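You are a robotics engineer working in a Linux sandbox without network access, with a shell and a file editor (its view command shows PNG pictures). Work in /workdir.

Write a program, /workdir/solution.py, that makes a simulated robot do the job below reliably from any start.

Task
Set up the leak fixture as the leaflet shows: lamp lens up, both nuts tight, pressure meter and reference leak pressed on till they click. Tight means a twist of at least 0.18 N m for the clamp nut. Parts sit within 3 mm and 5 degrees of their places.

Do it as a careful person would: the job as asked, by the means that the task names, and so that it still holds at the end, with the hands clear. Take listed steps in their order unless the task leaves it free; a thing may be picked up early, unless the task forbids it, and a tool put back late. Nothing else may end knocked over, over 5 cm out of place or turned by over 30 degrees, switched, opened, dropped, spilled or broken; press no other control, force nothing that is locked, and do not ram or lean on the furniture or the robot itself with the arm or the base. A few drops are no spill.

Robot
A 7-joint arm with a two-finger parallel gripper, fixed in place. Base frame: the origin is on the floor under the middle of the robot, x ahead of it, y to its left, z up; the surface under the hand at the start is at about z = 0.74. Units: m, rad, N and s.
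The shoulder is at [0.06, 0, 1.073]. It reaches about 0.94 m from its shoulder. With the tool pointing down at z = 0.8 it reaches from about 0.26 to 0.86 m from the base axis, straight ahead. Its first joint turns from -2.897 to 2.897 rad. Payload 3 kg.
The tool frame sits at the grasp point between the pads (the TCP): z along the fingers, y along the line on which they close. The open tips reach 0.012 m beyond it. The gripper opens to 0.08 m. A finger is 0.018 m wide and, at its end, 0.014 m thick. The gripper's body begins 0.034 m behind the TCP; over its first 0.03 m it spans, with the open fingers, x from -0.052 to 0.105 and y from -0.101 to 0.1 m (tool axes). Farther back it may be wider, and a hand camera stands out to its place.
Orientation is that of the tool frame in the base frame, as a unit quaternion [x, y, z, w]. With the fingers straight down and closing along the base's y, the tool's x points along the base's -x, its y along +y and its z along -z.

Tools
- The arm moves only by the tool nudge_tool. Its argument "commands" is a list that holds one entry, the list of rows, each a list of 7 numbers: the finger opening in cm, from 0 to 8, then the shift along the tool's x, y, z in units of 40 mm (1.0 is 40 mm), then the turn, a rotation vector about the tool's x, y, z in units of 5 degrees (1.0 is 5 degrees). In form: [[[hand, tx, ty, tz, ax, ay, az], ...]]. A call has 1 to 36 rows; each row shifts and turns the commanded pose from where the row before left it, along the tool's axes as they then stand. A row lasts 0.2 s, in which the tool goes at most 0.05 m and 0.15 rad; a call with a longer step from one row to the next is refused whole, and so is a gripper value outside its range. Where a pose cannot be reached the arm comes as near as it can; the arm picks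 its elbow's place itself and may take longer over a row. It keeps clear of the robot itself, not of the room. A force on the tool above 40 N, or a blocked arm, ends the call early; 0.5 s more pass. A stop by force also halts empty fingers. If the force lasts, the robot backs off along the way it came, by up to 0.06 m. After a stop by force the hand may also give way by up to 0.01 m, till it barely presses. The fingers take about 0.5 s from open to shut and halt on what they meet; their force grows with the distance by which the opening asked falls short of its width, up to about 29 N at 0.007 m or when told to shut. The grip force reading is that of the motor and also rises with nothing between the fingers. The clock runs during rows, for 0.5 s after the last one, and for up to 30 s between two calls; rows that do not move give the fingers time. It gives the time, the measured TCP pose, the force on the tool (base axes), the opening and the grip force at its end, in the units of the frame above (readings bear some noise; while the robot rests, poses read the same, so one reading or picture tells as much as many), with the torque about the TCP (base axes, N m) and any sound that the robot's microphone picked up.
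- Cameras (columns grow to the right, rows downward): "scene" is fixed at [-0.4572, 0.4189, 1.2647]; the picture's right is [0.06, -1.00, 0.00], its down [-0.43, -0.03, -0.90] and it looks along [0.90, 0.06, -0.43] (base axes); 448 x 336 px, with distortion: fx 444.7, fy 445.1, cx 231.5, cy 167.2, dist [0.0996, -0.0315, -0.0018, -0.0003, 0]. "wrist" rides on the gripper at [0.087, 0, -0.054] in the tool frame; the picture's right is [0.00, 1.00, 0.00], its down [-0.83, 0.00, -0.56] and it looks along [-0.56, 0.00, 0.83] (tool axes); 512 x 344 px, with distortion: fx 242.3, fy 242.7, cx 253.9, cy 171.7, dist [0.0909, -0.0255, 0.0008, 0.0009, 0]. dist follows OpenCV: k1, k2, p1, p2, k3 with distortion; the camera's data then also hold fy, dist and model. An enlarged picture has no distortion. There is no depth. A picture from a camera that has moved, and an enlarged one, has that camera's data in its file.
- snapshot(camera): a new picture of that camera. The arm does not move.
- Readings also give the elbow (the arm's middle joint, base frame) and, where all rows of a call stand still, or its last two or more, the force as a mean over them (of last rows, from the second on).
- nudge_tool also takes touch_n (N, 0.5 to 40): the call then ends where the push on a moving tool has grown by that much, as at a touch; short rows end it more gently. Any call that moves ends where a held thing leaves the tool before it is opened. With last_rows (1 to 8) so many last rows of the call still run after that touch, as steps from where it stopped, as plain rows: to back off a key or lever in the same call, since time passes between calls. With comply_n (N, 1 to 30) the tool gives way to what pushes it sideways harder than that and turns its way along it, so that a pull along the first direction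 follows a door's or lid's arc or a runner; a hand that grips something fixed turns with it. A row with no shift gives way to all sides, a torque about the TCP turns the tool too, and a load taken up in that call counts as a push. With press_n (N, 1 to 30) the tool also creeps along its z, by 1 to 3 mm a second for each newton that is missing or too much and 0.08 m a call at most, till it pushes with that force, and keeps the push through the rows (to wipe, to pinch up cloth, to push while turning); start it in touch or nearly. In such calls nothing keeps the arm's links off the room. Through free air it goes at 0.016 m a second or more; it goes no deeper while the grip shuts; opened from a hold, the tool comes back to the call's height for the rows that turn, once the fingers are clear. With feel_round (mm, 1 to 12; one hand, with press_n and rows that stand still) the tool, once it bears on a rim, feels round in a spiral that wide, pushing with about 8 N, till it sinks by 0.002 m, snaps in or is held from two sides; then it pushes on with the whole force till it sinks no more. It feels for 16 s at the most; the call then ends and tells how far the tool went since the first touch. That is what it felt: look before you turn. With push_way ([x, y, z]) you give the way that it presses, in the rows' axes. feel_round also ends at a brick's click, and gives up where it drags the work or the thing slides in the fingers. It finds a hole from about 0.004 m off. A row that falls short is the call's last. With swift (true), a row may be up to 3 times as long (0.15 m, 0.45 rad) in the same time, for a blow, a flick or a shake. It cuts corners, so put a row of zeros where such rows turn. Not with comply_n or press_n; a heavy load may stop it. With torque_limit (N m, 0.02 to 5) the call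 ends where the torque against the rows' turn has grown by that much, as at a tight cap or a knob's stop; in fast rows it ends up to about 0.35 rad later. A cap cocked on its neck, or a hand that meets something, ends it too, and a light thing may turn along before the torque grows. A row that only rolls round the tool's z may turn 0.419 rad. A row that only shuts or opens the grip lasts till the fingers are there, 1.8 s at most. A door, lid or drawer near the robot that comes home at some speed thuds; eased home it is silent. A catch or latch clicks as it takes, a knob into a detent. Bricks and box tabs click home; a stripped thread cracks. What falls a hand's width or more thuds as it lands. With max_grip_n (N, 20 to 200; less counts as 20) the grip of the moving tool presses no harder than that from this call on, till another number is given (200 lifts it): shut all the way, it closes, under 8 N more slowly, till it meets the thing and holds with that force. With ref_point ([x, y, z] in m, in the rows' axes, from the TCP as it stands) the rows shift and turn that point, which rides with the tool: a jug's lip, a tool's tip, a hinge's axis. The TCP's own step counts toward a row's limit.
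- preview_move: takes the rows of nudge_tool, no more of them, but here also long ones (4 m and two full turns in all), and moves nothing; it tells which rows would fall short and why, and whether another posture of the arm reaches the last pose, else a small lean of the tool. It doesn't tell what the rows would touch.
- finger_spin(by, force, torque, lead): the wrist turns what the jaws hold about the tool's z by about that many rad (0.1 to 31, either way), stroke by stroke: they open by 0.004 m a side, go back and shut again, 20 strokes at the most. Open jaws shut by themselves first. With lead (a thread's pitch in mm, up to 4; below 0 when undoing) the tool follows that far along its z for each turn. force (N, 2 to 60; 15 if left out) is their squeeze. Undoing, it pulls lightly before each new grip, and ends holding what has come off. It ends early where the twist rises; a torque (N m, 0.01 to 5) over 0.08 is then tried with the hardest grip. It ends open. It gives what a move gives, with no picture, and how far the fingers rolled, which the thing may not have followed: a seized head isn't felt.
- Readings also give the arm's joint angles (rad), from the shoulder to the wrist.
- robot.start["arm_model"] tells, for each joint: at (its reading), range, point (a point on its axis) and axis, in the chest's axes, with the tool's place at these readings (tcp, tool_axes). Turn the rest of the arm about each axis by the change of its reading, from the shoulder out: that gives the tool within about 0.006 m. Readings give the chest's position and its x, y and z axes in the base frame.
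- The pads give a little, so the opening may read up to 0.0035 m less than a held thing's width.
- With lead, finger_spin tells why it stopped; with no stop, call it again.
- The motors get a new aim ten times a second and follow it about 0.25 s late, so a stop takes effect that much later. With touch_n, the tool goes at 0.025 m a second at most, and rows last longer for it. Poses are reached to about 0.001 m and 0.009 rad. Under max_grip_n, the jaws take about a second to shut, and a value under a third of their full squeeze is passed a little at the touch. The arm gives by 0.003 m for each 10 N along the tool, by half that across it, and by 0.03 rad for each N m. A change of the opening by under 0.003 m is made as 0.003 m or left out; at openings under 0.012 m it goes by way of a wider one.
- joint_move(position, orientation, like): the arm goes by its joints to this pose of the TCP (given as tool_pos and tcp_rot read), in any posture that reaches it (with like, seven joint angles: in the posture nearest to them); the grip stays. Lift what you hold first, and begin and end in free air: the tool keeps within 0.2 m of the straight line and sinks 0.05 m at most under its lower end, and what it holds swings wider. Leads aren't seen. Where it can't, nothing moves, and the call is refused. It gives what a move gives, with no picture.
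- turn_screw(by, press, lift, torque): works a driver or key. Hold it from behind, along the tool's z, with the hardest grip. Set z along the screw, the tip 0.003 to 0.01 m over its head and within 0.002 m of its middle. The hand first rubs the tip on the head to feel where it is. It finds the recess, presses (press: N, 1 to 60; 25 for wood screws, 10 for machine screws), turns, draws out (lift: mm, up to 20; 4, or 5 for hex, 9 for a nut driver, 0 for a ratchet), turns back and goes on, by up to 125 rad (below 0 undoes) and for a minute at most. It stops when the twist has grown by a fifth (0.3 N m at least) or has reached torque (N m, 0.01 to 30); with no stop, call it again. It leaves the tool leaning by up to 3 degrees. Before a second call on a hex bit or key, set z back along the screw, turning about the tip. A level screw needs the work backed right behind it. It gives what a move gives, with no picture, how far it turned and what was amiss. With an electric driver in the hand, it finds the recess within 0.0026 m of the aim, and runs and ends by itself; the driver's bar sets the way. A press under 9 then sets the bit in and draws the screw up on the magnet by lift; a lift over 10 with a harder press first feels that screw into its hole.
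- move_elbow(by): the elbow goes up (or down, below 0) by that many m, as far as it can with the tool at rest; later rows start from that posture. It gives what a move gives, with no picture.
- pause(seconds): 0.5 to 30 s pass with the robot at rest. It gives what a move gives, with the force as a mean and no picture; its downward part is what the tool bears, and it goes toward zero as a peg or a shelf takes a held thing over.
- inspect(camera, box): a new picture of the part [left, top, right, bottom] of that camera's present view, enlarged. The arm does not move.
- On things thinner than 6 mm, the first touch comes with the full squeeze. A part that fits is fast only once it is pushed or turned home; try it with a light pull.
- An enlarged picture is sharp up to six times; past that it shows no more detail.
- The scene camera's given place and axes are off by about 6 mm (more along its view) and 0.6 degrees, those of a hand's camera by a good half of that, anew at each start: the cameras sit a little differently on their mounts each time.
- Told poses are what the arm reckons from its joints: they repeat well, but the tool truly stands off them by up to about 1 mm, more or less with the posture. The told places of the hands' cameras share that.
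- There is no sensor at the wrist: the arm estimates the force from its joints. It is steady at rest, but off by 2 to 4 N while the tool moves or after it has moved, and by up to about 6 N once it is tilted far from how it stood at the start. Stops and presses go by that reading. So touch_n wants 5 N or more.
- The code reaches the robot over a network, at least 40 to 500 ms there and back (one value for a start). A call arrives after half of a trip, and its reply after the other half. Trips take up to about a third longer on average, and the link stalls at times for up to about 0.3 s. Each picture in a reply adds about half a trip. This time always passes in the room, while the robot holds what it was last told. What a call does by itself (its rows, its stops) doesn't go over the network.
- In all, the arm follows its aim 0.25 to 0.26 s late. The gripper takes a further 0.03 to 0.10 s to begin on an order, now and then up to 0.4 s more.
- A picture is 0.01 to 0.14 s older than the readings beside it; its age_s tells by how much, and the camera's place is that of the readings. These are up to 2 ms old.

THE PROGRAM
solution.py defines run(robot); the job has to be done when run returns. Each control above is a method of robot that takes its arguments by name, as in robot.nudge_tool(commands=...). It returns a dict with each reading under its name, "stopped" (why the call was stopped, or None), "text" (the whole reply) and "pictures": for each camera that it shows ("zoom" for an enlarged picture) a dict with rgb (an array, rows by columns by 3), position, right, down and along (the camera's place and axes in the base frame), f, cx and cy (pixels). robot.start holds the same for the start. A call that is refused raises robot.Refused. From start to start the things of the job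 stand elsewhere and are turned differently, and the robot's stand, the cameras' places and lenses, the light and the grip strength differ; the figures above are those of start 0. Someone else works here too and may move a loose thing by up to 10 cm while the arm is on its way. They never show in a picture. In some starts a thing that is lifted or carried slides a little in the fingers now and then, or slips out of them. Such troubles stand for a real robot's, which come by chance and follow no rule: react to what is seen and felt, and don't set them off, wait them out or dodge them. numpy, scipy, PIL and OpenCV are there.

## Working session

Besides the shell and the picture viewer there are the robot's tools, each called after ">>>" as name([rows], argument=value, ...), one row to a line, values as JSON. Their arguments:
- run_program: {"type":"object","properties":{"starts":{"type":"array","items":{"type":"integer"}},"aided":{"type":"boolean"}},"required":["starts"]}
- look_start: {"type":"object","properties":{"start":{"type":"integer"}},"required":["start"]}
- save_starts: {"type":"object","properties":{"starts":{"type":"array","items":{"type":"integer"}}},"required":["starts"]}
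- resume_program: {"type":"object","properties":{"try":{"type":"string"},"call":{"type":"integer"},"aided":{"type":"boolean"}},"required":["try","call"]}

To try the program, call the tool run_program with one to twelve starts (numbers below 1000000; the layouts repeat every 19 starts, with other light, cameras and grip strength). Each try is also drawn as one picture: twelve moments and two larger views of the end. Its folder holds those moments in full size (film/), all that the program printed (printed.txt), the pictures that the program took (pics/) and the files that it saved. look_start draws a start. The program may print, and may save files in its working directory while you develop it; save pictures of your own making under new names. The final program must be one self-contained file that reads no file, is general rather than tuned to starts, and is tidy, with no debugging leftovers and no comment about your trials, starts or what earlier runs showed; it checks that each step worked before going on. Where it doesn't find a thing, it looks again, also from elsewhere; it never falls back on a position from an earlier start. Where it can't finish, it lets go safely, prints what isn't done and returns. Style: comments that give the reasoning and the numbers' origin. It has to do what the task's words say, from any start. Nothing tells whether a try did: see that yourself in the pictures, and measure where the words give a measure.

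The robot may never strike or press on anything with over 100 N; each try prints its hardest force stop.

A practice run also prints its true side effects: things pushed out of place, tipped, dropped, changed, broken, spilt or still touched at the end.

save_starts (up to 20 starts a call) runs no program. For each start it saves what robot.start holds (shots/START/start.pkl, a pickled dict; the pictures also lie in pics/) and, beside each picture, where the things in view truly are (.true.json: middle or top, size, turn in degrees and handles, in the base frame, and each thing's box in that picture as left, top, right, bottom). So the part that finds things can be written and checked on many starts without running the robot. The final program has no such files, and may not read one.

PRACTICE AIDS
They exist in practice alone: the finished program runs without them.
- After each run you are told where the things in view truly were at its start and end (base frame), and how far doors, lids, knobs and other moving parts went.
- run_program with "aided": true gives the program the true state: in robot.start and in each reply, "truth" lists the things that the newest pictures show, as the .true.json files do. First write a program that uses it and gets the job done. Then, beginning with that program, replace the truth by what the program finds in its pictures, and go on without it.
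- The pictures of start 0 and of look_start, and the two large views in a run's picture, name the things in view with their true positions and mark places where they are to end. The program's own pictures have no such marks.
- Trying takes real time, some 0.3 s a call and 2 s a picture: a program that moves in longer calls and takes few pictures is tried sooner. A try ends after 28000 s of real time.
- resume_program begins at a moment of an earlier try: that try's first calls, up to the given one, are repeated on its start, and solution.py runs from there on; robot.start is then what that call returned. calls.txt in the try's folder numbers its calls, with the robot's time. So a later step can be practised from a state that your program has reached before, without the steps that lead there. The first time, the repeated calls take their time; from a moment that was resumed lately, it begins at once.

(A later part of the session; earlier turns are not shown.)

```bash
cd /workdir; wc -l src/*.py; cat build.sh; ls runs | tail -20; cat src/a_geom.py src/b_shapes.py
```

```text
    76 src/a_geom.py
   227 src/b_shapes.py
   165 src/b_solids.py
   192 src/c_fit.py
   133 src/d_find.py
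   248 src/e_arm.py
   290 src/f_bench.py
   239 src/g_plan.py
   319 src/h_job.py
    52 src/h_run.py
    73 src/y_debug.py
    26 src/z_cal.py
    33 src/z_cal2.py
     6 src/z_dev.py
    54 src/z_drop.py
    39 src/z_drop2.py
    33 src/z_drop3.py
     5 src/z_full.py
     6 src/z_ring.py
    30 src/z_survey.py
    10 src/z_t.py
  2256 total
#!/bin/bash
# build.sh [dev file]  : with a dev file, keeps the debug lines
cd /workdir
if [ -n "$1" ]; then cat src/[a-h]*.py src/y_debug.py src/$1 > solution.py
else cat src/[a-h]*.py | grep -v '#D$' > solution.py; fi
python3 -m py_compile solution.py
056_start34
056_start50
056_start69
056_start9
057_start69
058_start69
059_start50
060_start9
061_start81
061_start82
061_start83
061_start84
061_start85
061_start86
061_start87
061_start88
061_start89
061_start90
061_start91
061_start92
import copy
import itertools
from dataclasses import dataclass
from functools import partial

import cv2
import numpy as np
from scipy.ndimage import gaussian_filter1d
from scipy.spatial.transform import Rotation

# ---------------------------------------------------------------------------
# Geometry. Lengths are millimetres and angles degrees throughout; the robot's
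# metres are converted where they come in and go out. Poses are 4 x 4 matrices.
# ---------------------------------------------------------------------------

UP = np.array([0.0, 0.0, 1.0])


def shift(x=0.0, y=0.0, z=0.0):
    pose = np.eye(4)
    pose[:3, 3] = x, y, z
    return pose


def turn(x=0.0, y=0.0, z=0.0):
    """The pose of a rotation vector."""
    pose = np.eye(4)
    pose[:3, :3] = Rotation.from_rotvec([x, y, z], degrees=True).as_matrix()
    return pose


def step(six):
    """The pose of three shifts and a rotation vector."""
    return shift(*six[:3]) @ turn(*six[3:])


def six_of(pose):
    return np.r_[pose[:3, 3], Rotation.from_matrix(pose[:3, :3]).as_rotvec(degrees=True)]


def inv(pose):
    return np.linalg.inv(pose)


def apply(pose, points):
    return np.asarray(points, float) @ pose[:3, :3].T + pose[:3, 3]


def unit(vectors):
    return vectors / np.maximum(np.linalg.norm(vectors, axis=-1, keepdims=True), 1e-9)


def bearing(vector):
    return np.degrees(np.arctan2(vector[1], vector[0]))


def heading(angle):
    return np.array([np.cos(np.radians(angle)), np.sin(np.radians(angle)), 0.0])


def wrap(angle, period=360.0):
    return (angle + period / 2) % period - period / 2


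def tilt_of(pose):
    """How far the z axis of a pose leans from upright."""
    return float(np.degrees(np.arccos(np.clip(pose[2, 2], -1, 1))))


def is_lying(pose):
    return 20 < tilt_of(pose) < 160


def gap(a, b):
    """The level distance between two poses."""
    return np.linalg.norm(a[:2, 3] - b[:2, 3])


# ---------------------------------------------------------------------------
# Outlines. Each thing is described by the edges that a camera at `eye` (in the
# thing's own frame, z up from its foot) sees of it. An edge is a table with one
# row per point: place, tangent, outward direction, and the mix of red, green
# and blue that falls off outward across it. All sizes are measured on enlarged
# pictures from the calibrated hand camera, to about 0.2 mm.
# ---------------------------------------------------------------------------

LIGHT = np.array([0.33, 0.33, 0.33])
DARK = -LIGHT
RED = np.array([0.5, -0.5, 0.0])
BLUE = np.array([-0.5, 0.0, 0.5])
ORANGE = np.array([0.6, -0.3, -0.3])
YELLOW = np.array([0.4, 0.2, -0.6])
EITHER = np.zeros(3)  # any change of colour: the ground behind the edge varies
CLOSE = 220.0  # from farther off, edges under a millimetre apart run together

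POST_X, STUD_TOP, BAR_SEAT = 70.0, 112.3, 80.6
PLATE_TOP, DOWEL_TOP = 20.0, 37.6
PORT_X, PORT_Y, PORT_TOP, NIPPLE_TOP = 80.0, -52.0, 28.0, 42.0
NEST_DECK, NEST_TOP, NEST_FLOOR = 25.4, 37.0, 14.6
RING_HEIGHT, REST_HEIGHT = 4.6, 13.4


def edge(points, tangents, outward, colour):
    return np.hstack(np.broadcast_arrays(points, tangents, outward, colour))


def rim(radius, z, colour, eye, half=None, at=(0.0, 0.0), count=40):
    """A level circle, or its half that is 'near' to the eye or 'far' from it."""
    angles = np.linspace(0, 2 * np.pi, count, endpoint=False)
    outward = np.stack([np.cos(angles), np.sin(angles), 0 * angles], 1)
    points = radius * outward + [*at, z]
    rows = edge(points, np.cross(UP, outward), outward, colour)
    if half is None:
        return rows
    facing = np.sum(outward * unit((eye - points) * [1, 1, 0]), 1)
    return rows[facing > 0.15 if half == 'near' else facing < -0.15]


def line(a, b, outward, colour, count):
    a, b = np.array(a, float), np.array(b, float)
    return edge(a + np.linspace(0.07, 0.93, count)[:, None] * (b - a), unit(b - a), outward, colour)


def flanks(radius, low, high, colour, eye, at=(0.0, 0.0), count=8):
    """The two straight sides of a cylinder's silhouette."""
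    toward = eye[:2] - at
    spread = np.degrees(np.arccos(min(radius / np.linalg.norm(toward), 1.0)))
    sides = [heading(bearing(toward) + way * spread) for way in (1, -1)]
    return np.vstack([line(radius * s + [*at, low], radius * s + [*at, high], s, colour, count) for s in sides])


def drum(radius, low, high, colour, eye, at=(0.0, 0.0), count=40):
    """The two round ends of a cylinder's silhouette."""
    return np.vstack([rim(radius, low, colour, eye, 'near' if eye[2] > low else 'far', at, count),
                      rim(radius, high, colour, eye, 'far' if eye[2] > high else 'near', at, count)])


def past(rows, eye, radius, *levels):
    """Those of some edges that the eye sees past level discs round the axis."""
    way = (np.array(levels)[:, None] - rows[:, 2]) / (eye[2] - rows[:, 2] + 1e-9)
    crossing = rows[:, :2] + way[..., None] * (eye[:2] - rows[:, :2])
    return rows[~((way > 0) & (way < 1) & (np.linalg.norm(crossing, axis=-1) < radius)).any(0)]


def steepness(eye, z):
    """How steeply the eye looks down on a level: 0 from the side, below 0 from underneath."""
    return (eye[2] - z) / np.linalg.norm(eye[:2])


def block(corner, low, colour, eye):
    """The silhouette of a block round the z axis, and the edges between its faces that are in good view."""
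    middle = UP * (corner[2] + low) / 2
    half, rows = corner - middle, []
    for first, second, along in (np.roll(np.eye(3), k, 0) for k in range(3)):
        for a, b in itertools.product((first, -first), (second, -second)):
            centre = middle + (a + b) * half
            less, more = np.sort(np.array([a, b]) @ unit(eye - centre))
            count = int(np.linalg.norm(np.cross(along * half, unit(eye - centre))) / (5.0 if less > 0 else 2.5))
            if count > 1 and (less < 0 < more or less > 0.25):
                rows.append(line(centre - along * half, centre + along * half, a + b, colour * (less < 0), count))
    return np.vstack(rows)


def bores(radius, x, low, high, eye, count):
    """The mouths of two holes through a block, on whichever of its faces is in view."""
    levels = [high] if steepness(eye, high) > 0.1 else [low] if steepness(eye, low) < -0.1 else []
    return [rim(radius, z, DARK, eye, at=(side * x, 0), count=count) for z in levels for side in (1, -1)]


def finger_outline(opening):
    """In the tool frame: the crisp edges of the pale fingers and their dark pads, from the pads' faces."""
    edges = (((8.22, 9.42, 12.0), (8.37, 9.37, -4.2), (0, -1, 0), LIGHT),
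             ((8.2, 14.32, 10.5), (8.46, 14.32, -4.8), (0, 1, 0), LIGHT),
             ((8.9, 7.99, -5.21), (-9.35, 7.97, -5.21), (0, -1, 0), LIGHT),
             ((8.57, 15.18, -4.61), (9.9, 25.04, -21.51), (0, 1, 0), LIGHT),
             ((-9.44, 7.75, -4.93), (-10.32, 13.04, -13.95), (0, -1, 0), LIGHT),
             ((6.5, 10.1, 12.03), (6.26, 13.59, 12.21), (0, 0, 1), LIGHT),
             ((-8.01, 2.0, -5.3), (-8.23, 8.0, -5.35), (-1, 0, 0), DARK))
    rows = np.vstack([line(a, b, outward, colour, 14) for a, b, outward, colour in edges])
    rows[:, 1] += opening / 2
    return np.vstack([rows, rows * ([1, -1, 1] * 3 + [1, 1, 1])])


def fixture_outline(eye):
    """Origin under the centre hole, x from the blue port to the red one, y toward the leaflet."""
    rows = [rim(2.85, PLATE_TOP, DARK, eye, count=12)]
    for side, colour in ((1, RED), (-1, BLUE)):
        rows += [drum(4.7, 20.6, 23.6, DARK, eye, at, 20) for at in ((side * 38, -66), (side * 100, 34))]
        rows.append(drum(10.63, 20.8, 27.35, colour, eye, (side * PORT_X, PORT_Y), 28))
    for a, b, outward in (((110, -77.7), (110, 44.1), (1, 0, 0)), ((-110, -77.7), (-110, 44.1), (-1, 0, 0)),
                          ((-110, -77.7), (110, -77.7), (0, -1, 0)), ((-110, 44.1), (110, 44.1), (0, 1, 0))):
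        if (eye - [*a, 0]) @ outward < 0:  # only the far edges stand clean against the mat
            rows.append(line([*a, PLATE_TOP], [*b, PLATE_TOP], outward, LIGHT, 14))
    return np.vstack(rows)


def leaflet_outline(eye):
    """The foot of the leaflet and the lowest part of its sides; z runs up the sheet."""
    return np.vstack([line((-210, 0, 0), (210, 0, 0), (0, 0, -1), LIGHT, 24)]
                     + [line((x, 0, 0), (x, 0, 80), (x / 210, 0, 0), LIGHT, 10) for x in (-210, 210)])


def nest_outline(eye):
    """The block with its dowel holes, as seen past the collar; the collar's chamfered mouth, or its side."""
    rows = np.vstack([block((44, 29, NEST_DECK), 0.5, EITHER, eye), *bores(3.6, 35, 0.3, NEST_DECK, eye, 16)])
    rows, steep = [past(rows, eye, 25.5, 29.0, 33.0, NEST_TOP)], steepness(eye, NEST_TOP)
    if steep > 0.1:
        rows += [rim(22.4, 36.4, DARK, eye, 'near'), rim(21.9, 35.5, DARK, eye, 'far')]
    if -0.7 < steep < 0.2:
        rows.append(rim(24.7, 36.8, EITHER, eye, 'near' if steep < 0 else 'far'))
    return np.vstack(rows)


def ring_outline(eye):
    return np.vstack([drum(29.4, 0.3, RING_HEIGHT, ORANGE, eye, count=48),
                      rim(25.4, RING_HEIGHT, -ORANGE, eye, 'near', count=48),
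                      rim(25.4, 0.3, -ORANGE, eye, 'far', count=48)])


def lamp_outline(eye):
    """The black body, and the lens with its yellow chip. Seen at a flat angle, an end glares all over."""
    steep = steepness(eye, 34)
    rows = [drum(20.8, 0.4, 33.6, EITHER, eye, count=28)]
    if steep > 0.05:
        rows += [rim(16.4, 32.8, LIGHT, eye, 'far'), rim(16.4, 34.1, LIGHT, eye, 'near'),
                 rim(5.0, 33.6, YELLOW, eye, count=20) if steep > 0.5 else rim(20.0, 34.0, LIGHT, eye, 'near')]
    if -2 < steep < 0.5:
        rows.append(flanks(21.0, 1, 33, EITHER, eye))
    if steepness(eye, 0) < -0.1:
        rows.append(rim(20.0, 0.0, EITHER, eye, 'near', count=16))
    return np.vstack(rows)


def bell_outline(eye):
    """The glass, which looks darker along its lowest 3.7 mm, and the steel boss on it."""
    rows = [rim(29.05, 3.7, EITHER, eye, 'near', count=48), flanks(29.05, 4, 24, EITHER, eye, count=4)]
    if eye[2] < 30:
        rows += [drum(28.9, 0.1, 25.2, EITHER, eye, count=48), rim(29.05, 0.0, EITHER, eye, 'near', count=32)]
        if steepness(eye, 0) < -0.3:
            rows.append(rim(26.5, 0.0, EITHER, eye, count=48))
        return np.vstack(rows)
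    rows += [rim(28.7, 25.2, EITHER, eye, 'far', count=48), rim(11.64, 29.45, EITHER, eye, 'far')]
    if np.linalg.norm(eye) < CLOSE:
        rows += [rim(radius, z, colour, eye, 'near', count=32) for radius, z, colour in (
            (29.05, 0.0, EITHER), (29.05, 25.1, EITHER), (11.6, 26.1, DARK), (11.15, 29.9, EITHER))]
    return np.vstack(rows)


def bar_outline(eye):
    return np.vstack([block((85.9, 12, 13.9), 0.4, BLUE, eye), *bores(5.75, POST_X, 0.1, 13.9, eye, 24)])


def nut_outline(eye):
    """18 teeth between radii 14.8 and 16.1 on a brass boss 6.4 high, and the bore."""
    corners = np.array([(16.14, 14.84)[k % 2] * heading(10 * k) for k in range(37)])
    middles, tangents = (corners[1:] + corners[:-1]) / 2, unit(np.diff(corners, axis=0))
    facing = np.sum(unit(middles) * unit((eye - middles) * [1, 1, 0]), 1)
    rows = [edge(middles + z * UP, tangents, np.cross(tangents, UP), YELLOW)[side * np.sign(eye[2] - z) * facing > 0.35]
            for z, side in ((6.4, 1), (19.35, -1))]
    if steepness(eye, 20) > 0.1:
        rows.append(rim(4.23, 19.72, DARK if steepness(eye, 20) < 3 else EITHER, eye, count=32))  # or light shows through
    if -1 < steepness(eye, 20) < 0.5:
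        rows += [flanks(16.0, 6.4, 19.35, YELLOW, eye, count=5),
                 past(np.vstack([flanks(9.0, 0.5, 6, EITHER, eye, count=3), rim(8.9, 0.4, EITHER, eye, 'near', count=28)]),
                      eye, 16.0, 6.4)]
    if steepness(eye, 0) < -0.1:
        rows = [past(np.vstack(rows), eye, 9.3, 0.0, 3.0), rim(8.9, 0.4, EITHER, eye, 'far', count=28),
                rim(4.2, 0.8, DARK, eye, 'far', count=32)]
    return np.vstack(rows)


def meter_outline(eye):
    """The white dial, its black hub and the steel case, whose side mirrors the mat if it is seen steeply.
    The blue foot, which from above merges with its port, counts only from the side and from underneath."""
    steep, close = steepness(eye, 40), np.linalg.norm(eye) < CLOSE
    rows = [rim(18.9, 38.3, EITHER, eye, 'near')] if steep > -0.7 else []
    if close or steep < 0.5:
        rows.append(rim(18.8, 24.1, EITHER, eye, 'near'))
    if steep > 0.15:
        rows.append(rim(1.77, 39.7, DARK, eye, count=16))
        rows += ([rim(16.94, 39.6, LIGHT, eye, count=48), rim(17.8, 39.2, DARK, eye, 'near')] if close
                 else [rim(18.1, 39.0, LIGHT, eye, 'far', count=48)])
    if steep < 0.5:
        foot = np.vstack([rim(11.0, 0.5, BLUE, eye, 'near' if eye[2] > 0 else 'far'), flanks(11.0, 1, 18, BLUE, eye)])
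        rows += [past(foot, eye, 19.0, 24.0), flanks(18.9, 24.5, 38, EITHER, eye, count=3)]
    if steepness(eye, 0) < -0.2:
        rows += [past(rim(18.8, 24.1, EITHER, eye, 'far'), eye, 11.3, 0.0, 6.0, 12.0, 18.0),
                 rim(4.85, 1.0, DARK, eye, count=20)]
    return np.vstack(rows)


def leak_outline(eye):
    """z runs from the socket's mouth to the brass tip. Seen end on, the mouth merges with its port."""
    end_on = steepness(eye, 40) > 2
    shoulder = (10.4, 39.1) if abs(steepness(eye, 40)) > 1 else (9.5, 40.0)  # the two edges of a chamfer
    rows = [rim(*shoulder, RED, eye, 'far' if eye[2] > 40 else 'near')]
    if eye[2] > 60 and np.linalg.norm(eye) < CLOSE:  # the tip, the shoulder, and the groove between the halves
        rows += [rim(5.95, 43.1, -RED, eye, None if end_on else 'near'), rim(10.45, 38.9, EITHER, eye, 'near'),
                 rim(10.45, 19.0, LIGHT, eye, 'near', count=60), rim(11.0, 18.8, DARK, eye, 'near', count=60)]
    if not end_on:
        rows += [flanks(11.0, 1, 18, RED, eye, count=10), flanks(10.5, 20, 39, RED, eye, count=10),
                 rim(11.0, 0.5, RED, eye, 'near' if eye[2] > 0 else 'far')]
    return np.vstack(rows)
```

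```bash
cd /workdir; cat src/b_solids.py src/c_fit.py
```

```text
# ---------------------------------------------------------------------------
# Solids, for keeping clear of things, and the table of parts.
# ---------------------------------------------------------------------------

class Solid:
    """A box or an upright cylinder, with points every 5 mm along its edges."""

    def __init__(self, low, high, is_round=False, pose=np.eye(4)):
        low, high = np.array(low, float), np.array(high, float)
        self.pose, self.half = pose @ shift(*(low + high) / 2), np.abs(high - low) / 2
        self.rounding = self.half[0] if is_round else 0.0
        if is_round:
            plan = np.array([heading(angle) for angle in range(0, 360, 30)]) * self.half
        else:
            plan = np.array([[1, 1, 0], [-1, 1, 0], [-1, -1, 0], [1, -1, 0]]) * self.half
        foot, top = plan - UP * self.half, plan + UP * self.half
        ends = [*zip(foot, top), *zip(foot, np.roll(foot, 1, 0)), *zip(top, np.roll(top, 1, 0))]
        self.cloud = np.vstack([np.linspace(a, b, int(np.linalg.norm(b - a) / 5) + 2)[:-1] for a, b in ends])

    def at(self, pose):
        other = copy.copy(self)
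        other.pose = pose @ self.pose
        return other

    def points(self):
        return apply(self.pose, self.cloud)

    def grown(self, margin):
        return apply(self.pose, self.cloud * (1 + margin / self.half))

    def distances(self, points):
        """Below zero inside."""
        beyond = np.abs((points - self.pose[:3, 3]) @ self.pose[:3, :3]) - self.half
        side = np.hypot((beyond[..., 0] + self.rounding).clip(0), (beyond[..., 1] + self.rounding).clip(0))
        side += np.minimum(beyond[..., :2].max(-1) + self.rounding, 0) - self.rounding
        return np.hypot(side.clip(0), beyond[..., 2].clip(0)) + np.minimum(np.maximum(side, beyond[..., 2]), 0)

    def distance(self, points):
        return self.distances(points).min()


def cylinder(radius, low, high, x=0.0, y=0.0, pose=np.eye(4)):
    return Solid((x - radius, y - radius, low), (x + radius, y + radius, high), True, pose)


def placed(solids, pose):
    return [solid.at(pose) for solid in solids]


def surround(solids, margin):
    return np.vstack([solid.grown(margin) for solid in solids])


def lowest(solids):
    return min(solid.points()[:, 2].min() for solid in solids)


def clearance(moving, standing, enough):
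    """The least distance between two sets of solids, told up to `enough`."""
    least = enough
    for a, b in itertools.product(moving, standing):
        if np.linalg.norm(a.pose[:3, 3] - b.pose[:3, 3]) < np.linalg.norm(a.half) + np.linalg.norm(b.half) + least:
            least = min(least, a.distance(b.points()), b.distance(a.points()))
    return least


def hidden(points, eye, solids):
    """For each point, whether one of the solids stands within 120 mm of it on the way to the eye."""
    reach = np.minimum(np.geomspace(2.5, 120, 30), np.linalg.norm(eye - points, axis=1)[:, None])
    rays = points[:, None] + reach[..., None] * unit(eye - points)[:, None]
    near = [solid for solid in solids if solid.distance(points) < 120]
    return np.any([solid.distances(rays).min(1) < 0 for solid in near] + [np.zeros(len(points), bool)], 0)


def unhidden(outline, pose, solids):
    """The outline of a thing at about this pose, less what the solids hide of it."""
    solids = placed([solid for solid in solids if solid.distance(pose[None, :3, 3]) < 150], inv(pose))

    def seen(eye):
        rows = outline(eye)
        return rows[~hidden(rows[:, :3], eye, solids)]
    return seen


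def finger_boxes(narrow, wide):
    """The room that the fingers take between two openings, as pairs of corners in the tool frame."""
    boxes = []
    for side in (1, -1):
        boxes.append([[-9, side * narrow / 2, -7], [9, side * (wide / 2 + 14.5), 12]])
        boxes.append([[-11, side * (narrow / 2 + 8), -36], [11, side * (wide / 2 + 26), -5]])
    return np.sort(np.array(boxes, float), axis=1)


def fingers(narrow, wide):
    return [Solid(*box) for box in finger_boxes(narrow, wide)]


# In the tool frame, measured on the scene camera's pictures: the gripper's body, the black box on
# it, the camera and its stalk, and the last link.
HAND = [Solid((-22, -101, -60), (22, 101, -34)), Solid((-33, -103, -105), (33, 103, -60)),
        Solid((-52, -18, -82), (-28, 18, -41)),
        Solid((-15, -14, -28), (15, 14, 1), pose=shift(86.7, 0, -53.3) @ turn(y=-34.2)),
        Solid((-31, -10, -9), (31, 10, 9), pose=shift(55, 0, -80) @ turn(y=-20)),
        cylinder(62, -260, -105)]
# The two links of the wrist, about the point 207 mm behind the TCP; x points back toward the shoulder.
WRIST = [cylinder(60, -135, 135, pose=shift(x=88) @ turn(x=90))]

FIXTURE = [Solid((-110, -78, 0), (110, 44, PLATE_TOP)), Solid((-7, 44, 3), (7, 62, 17))]
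for _side in (1, -1):
    FIXTURE += [cylinder(9, PLATE_TOP, BAR_SEAT, _side * POST_X), cylinder(5, BAR_SEAT, STUD_TOP, _side * POST_X),
                cylinder(3, PLATE_TOP, DOWEL_TOP, _side * 35),
                cylinder(11, PLATE_TOP, PORT_TOP, _side * PORT_X, PORT_Y),
                cylinder(4.5, PORT_TOP, NIPPLE_TOP, _side * PORT_X, PORT_Y)]
LEAFLET, LEAFLET_LEAN = [Solid((-212, 0, 0), (212, 10, 295))], 25.0
REST = [Solid((-35, -15, 0), (35, 15, REST_HEIGHT))]


@dataclass(eq=False)
class Kind:
    name: str
    outline: object
    solids: list
    colours: tuple   # what shows of it from above ...
    area: float      # ... over about so many mm^2
    level: float     # ... at about this height over the mat
    span: float      # its least width seen from above
    period: float    # it looks the same after this turn about its z; 0 if it is round
    width: float     # between the pads
    waist: float     # the pads' middle along its z
    rests: tuple     # its pose from the point on the mat under it: as it is laid out, then as it may fall


def toppled(tilt, middle, height):
    """A rest in which a part leans by `tilt`, and the point `middle` along its z is `height` over the mat."""
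    return shift(z=height) @ turn(y=tilt) @ shift(z=-middle)


UPRIGHT = np.eye(4)
# A waist leaves the fingertips 2 mm over whatever is beside the part when it is home; only the lamp is
# held deeper, and slides the last of the way. The nest is held by its collar, the soft ring by its wall.
NEST = Kind('nest', nest_outline, [Solid((-44, -29, 0), (44, 29, NEST_DECK)), cylinder(24.9, NEST_DECK, NEST_TOP)],
            ('cream',), area=5100, level=15, span=50, period=180, width=49.8, waist=32.5, rests=(UPRIGHT,))
RING = Kind('seal ring', ring_outline, [cylinder(29.4, 0, RING_HEIGHT)],
            ('orange',), area=700, level=16, span=59, period=0, width=4.0, waist=1.5,
            rests=(shift(z=REST_HEIGHT), UPRIGHT, toppled(21, 0, 10.5), toppled(33, 0, 16)))
LAMP = Kind('lamp', lamp_outline, [cylinder(20.9, 0, 34)],
            ('grey', 'black', 'cream'), area=1400, level=19, span=36, period=0, width=41.8, waist=25.0,
            rests=(UPRIGHT, toppled(90, 17, 21), toppled(180, 17, 17)))
BELL = Kind('bell', bell_outline, [cylinder(29, 0, 24.6), cylinder(12, 24.6, 30)],
            ('grey',), area=2600, level=14, span=45, period=0, width=58.0, waist=13.0,
            rests=(UPRIGHT, toppled(90, 12.6, 29), toppled(180, 15, 11)))
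BAR = Kind('bar', bar_outline, [Solid((-86, -12, 0), (86, 12, 14))],
           ('blue',), area=4000, level=7, span=24, period=180, width=24.0, waist=7.0, rests=(UPRIGHT,))
NUT = Kind('nut', nut_outline, [cylinder(9, 0, 6.4), cylinder(15.9, 6.4, 20)],
           ('yellow',), area=750, level=13, span=26, period=20, width=31.5, waist=11.0,
           rests=(UPRIGHT, toppled(38, 10, 13), toppled(90, 10, 16), toppled(180, 10, 10)))
METER = Kind('pressure meter', meter_outline, [cylinder(11, 0, 22), cylinder(19, 22, 39)],
             ('grey', 'blue'), area=1100, level=28, span=28, period=0, width=38.0, waist=28.0,
             rests=(UPRIGHT, toppled(71, 19.5, 16.6), toppled(180, 19.5, 19.5)))
LEAK = Kind('reference leak', leak_outline, [cylinder(11, 0, 44)],
            ('red',), area=850, level=11, span=21, period=0, width=21.5, waist=21.0,
            rests=(toppled(91.3, 20, 10.85), UPRIGHT))
KINDS = (NEST, RING, LAMP, BELL, BAR, NUT, METER, LEAK)


# ---------------------------------------------------------------------------
# Pictures, and fitting outlines to them.
# ---------------------------------------------------------------------------

def box_corners(box):
    return np.array(list(itertools.product(*np.transpose(box))), float)


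def camera_pose(data):
    pose = shift(*(1000 * np.array(data['position'])))
    pose[:3, :3] = Rotation.from_matrix(np.stack([data['right'], data['down'], data['along']], 1)).as_matrix()
    return pose


def edge_strength(slope, colour):
    return np.where(colour.any(-1), -np.sum(slope * colour, -1), np.linalg.norm(slope, axis=-1) / np.sqrt(3))


class Picture:
    """An enlarged picture: those have no distortion, so a pinhole describes them."""

    def __init__(self, data, tool=None, opening=None):
        self.rgb = data['rgb'].astype(np.float32)
        self.f, self.centre = data['f'], np.array([data['cx'], data['cy']])
        self.told = self.camera = camera_pose(data)
        self.tool, self.opening = tool, opening
        self.clear = np.ones(self.rgb.shape[:2], np.uint8)

    def correct(self, mount, margin):
        """Allow for how the camera truly sits on its mount, and blank out the fingers."""
        self.camera = self.told @ mount
        self.clear[:] = 1
        for low, high in finger_boxes(self.opening, self.opening):
            self.blank(apply(self.tool, box_corners([low - margin, high + margin])))

    def blank(self, corners):
        """Leave out what a convex solid covers."""
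        cv2.fillConvexPoly(self.clear, cv2.convexHull(self.project(corners).clip(-2e4, 2e4).round().astype(np.int32)), 0)

    def without(self, solids):
        """A copy that leaves out what these convex solids cover."""
        other = copy.copy(self)
        other.clear = self.clear.copy()
        for corners in solids:
            other.blank(corners)
        return other

    def pixels(self, local):
        return local[..., :2] / np.maximum(local[..., 2:], 1.0) * self.f + self.centre

    def project(self, points):
        return self.pixels(apply(inv(self.camera), points))

    def on_level(self, pixels, z):
        """Where the rays through these pixels meet a level plane."""
        flat = (np.asarray(pixels, float) - self.centre) / self.f
        rays = np.concatenate([flat, np.ones(flat.shape[:-1] + (1,))], -1) @ self.camera[:3, :3].T
        return self.camera[:3, 3] + rays * (z - self.camera[2, 3]) / np.minimum(rays[..., 2:], -1e-3)

    def frames(self, points):
        """Whether none of these points is cut off by the picture's border."""
        pixels = self.project(points)
        return np.all((pixels >= 0) & (pixels <= self.clear.shape[::-1]))

    def shows(self, pixels, border=3):
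        rows, columns = self.clear.shape
        u, v = np.moveaxis(np.round(np.clip(pixels, -1, 1e4)).astype(int), -1, 0)
        inside = (u >= border) & (u < columns - border) & (v >= border) & (v < rows - border)
        return inside & (self.clear[v.clip(0, rows - 1), u.clip(0, columns - 1)] > 0)

    def trace(self, rows, view):
        """An outline's pixels, the way it runs there and its outward normals; `view` is its pose in the camera."""
        points, tangents, outward, _ = np.split(rows, 4, axis=1)
        pixels = self.pixels(apply(view, points))
        along = unit(self.pixels(apply(view, points + 0.1 * tangents)) - pixels)
        normals = along[:, ::-1] * [1, -1]
        normals *= np.sign(np.sum(normals * (self.pixels(apply(view, points + 0.1 * outward)) - pixels), 1))[:, None]
        return pixels, along, normals

    def edges(self, outline, view, reach):
        """Look across each point of an outline, up to `reach` mm, for the picture's edge.

        Gives the points in view, their pixels, normals and offsets to the edge, whether
        there is one, and pixels per mm.
        """
        rows = outline(inv(view)[:3, 3])
        rows = rows[self.shows(self.pixels(apply(view, rows[:, :3])))]
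        if not len(rows):
            return None
        points, colour = rows[:, :3], rows[:, 9:]
        pixels, along, normals = self.trace(rows, view)
        scale = self.f / np.median(apply(view, points)[:, 2])
        span = max(reach * scale, 1.5)
        offsets = np.arange(-np.ceil(span) - 3, np.ceil(span) + 3.1, 0.5)
        strips = (pixels[:, None, None] + offsets[:, None, None] * normals[:, None, None]
                  + np.array([-1.0, 0.0, 1.0])[:, None] * along[:, None, None]).astype(np.float32)
        strip = cv2.remap(self.rgb, strips.reshape(len(rows), -1, 2), None, cv2.INTER_CUBIC,
                          borderMode=cv2.BORDER_REPLICATE).reshape(len(rows), -1, 3, 3).mean(2)
        slope = 2 * gaussian_filter1d(strip, 1.5, axis=1, order=1)  # grey levels per pixel
        strength = edge_strength(slope, colour[:, None])
        inner = strength[:, 1:-1]
        peaks = (inner >= strength[:, :-2]) & (inner > strength[:, 2:]) & (np.abs(offsets[1:-1]) <= span)
        peaks &= (inner > 3.0) & self.shows(strips[:, 1:-1, 1], 1)  # grain alone makes slopes of 1 to 2
        merit = np.where(peaks, np.sqrt(np.abs(inner)) * np.exp(-0.5 * (offsets[1:-1] / span) ** 2), 0)
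        best, each = np.argmax(merit, 1) + 1, np.arange(len(rows))
        before, at, after = (strength[each, best + k] for k in (-1, 0, 1))
        offset = offsets[best] + 0.25 * (before - after) / np.minimum(before - 2 * at + after, -1e-6)
        return points, pixels, normals, offset, peaks.any(1), scale


def solve(outline, pictures, views, slack, reaches):
    """Find the unknowns that lay an outline on the pictures' edges.

    `views(x)` gives the thing's pose in each camera; `slack` is how far each unknown may
    be from zero. Returns them with the share of the outline that lies on edges.
    """
    slack = np.array(slack, float)
    free = np.flatnonzero(slack)
    x = np.zeros(len(slack))

    def match(reach):
        found = [(k, p.edges(outline, view, reach)) for k, (p, view) in enumerate(zip(pictures, views(x)))]
        return [(k, *edges) for k, edges in found if edges is not None]

    def misses(matches, x):
        poses = views(x)
        return np.concatenate([(np.sum((pictures[k].pixels(apply(poses[k], points)) - pixels) * normals, 1)
                                - offset)[hit] / scale for k, points, pixels, normals, offset, hit, scale in matches])

    for reach in reaches:
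        matches = match(reach)
        if sum(m[5].sum() for m in matches) < 10:
            return x, 0.0
        spread = max(reach / 4, 0.4 / max(m[6] for m in matches))
        miss = misses(matches, x)
        slopes = np.stack([(misses(matches, x + 0.01 * np.eye(len(x))[k]) - miss) / 0.01 for k in free], 1)
        change = np.zeros(len(free))
        for _ in range(5):  # Cauchy weights, so that hidden stretches and foreign edges don't pull
            weight = 1 / (spread ** 2 + (miss + slopes @ change) ** 2) / 4
            change = -np.linalg.solve(slopes.T @ (slopes * weight[:, None]) + np.diag(slack[free] ** -2),
                                      slopes.T @ (miss * weight) + x[free] / slack[free] ** 2)
        x[free] += change
    matches = match(0.6)
    close = [hit & (np.abs(offset) < max(1.0, 0.35 * scale)) for *_, offset, hit, scale in matches]
    return x, sum(c.sum() for c in close) / max(sum(len(c) for c in close), 30)


def fit(outline, pictures, pose, slack, reach=3.0, about=None):
    """Refine a pose by shifts and turns in the frame `about` (level axes at its origin if left out)."""
    about = shift(*pose[:3, 3]) if about is None else about
    own = inv(about) @ pose
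    cameras = [inv(p.camera) @ about for p in pictures]
    reaches = [reach, reach, reach / 2, min(reach / 2, 1.0), 0.6, 0.6]
    x, score = solve(outline, pictures, lambda x: [c @ step(x) @ own for c in cameras], slack, reaches)
    return about @ step(x) @ own, score


def best_of(fits):
    return max(fits, key=lambda entry: entry[1])


def search(outline, pictures, poses, shifts, blur=1.2):
    """Of these poses, each moved by each of these shifts, the one that lays the outline best on edges."""
    sums, counts, sizes = np.zeros((3, len(poses), len(shifts)))
    for picture in pictures:
        camera = inv(picture.camera)
        sigma = max(0.7, blur * picture.f / max((camera @ poses[0])[2, 3], 30.0))
        # Scaled so that a sharp step of 40 grey levels makes a slope of 1.
        slopes = np.stack(np.gradient(cv2.GaussianBlur(picture.rgb, (0, 0), sigma), axis=(1, 0)), 2) * sigma / 16
        for k, pose in enumerate(poses):
            view = camera @ pose
            rows = outline(inv(view)[:3, 3])
            normals = picture.trace(rows, view)[2].astype(np.float32)
            pixels = picture.pixels(apply(view, rows[:, :3]) + (shifts @ camera[:3, :3].T)[:, None])
            seen = picture.shows(pixels, 1)
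            u, v = np.moveaxis(np.where(seen[..., None], pixels.round(), 0).astype(int), -1, 0)
            strength = edge_strength(np.einsum('snkc,nk->snc', slopes[v, u], normals), rows[:, 9:])
            sums[k] += np.sum(np.tanh(strength.clip(0)) * seen, 1)
            counts[k] += seen.sum(1)
            sizes[k] += len(rows)
    scores = sums / np.maximum(counts, 0.6 * sizes)  # hiding most of the outline must not pay
    k, j = np.unravel_index(scores.argmax(), scores.shape)
    return shift(*shifts[j]) @ poses[k]


def grid(reach, spacing, first=(1, 0, 0), second=(0, 1, 0)):
    """Shifts on a grid in the plane of two directions, up to `reach` from zero."""
    steps = np.arange(-(reach // spacing), reach // spacing + 1) * spacing
    pairs = np.array([pair for pair in itertools.product(steps, steps) if np.hypot(*pair) <= reach])
    return pairs @ np.array([first, second], float)
```

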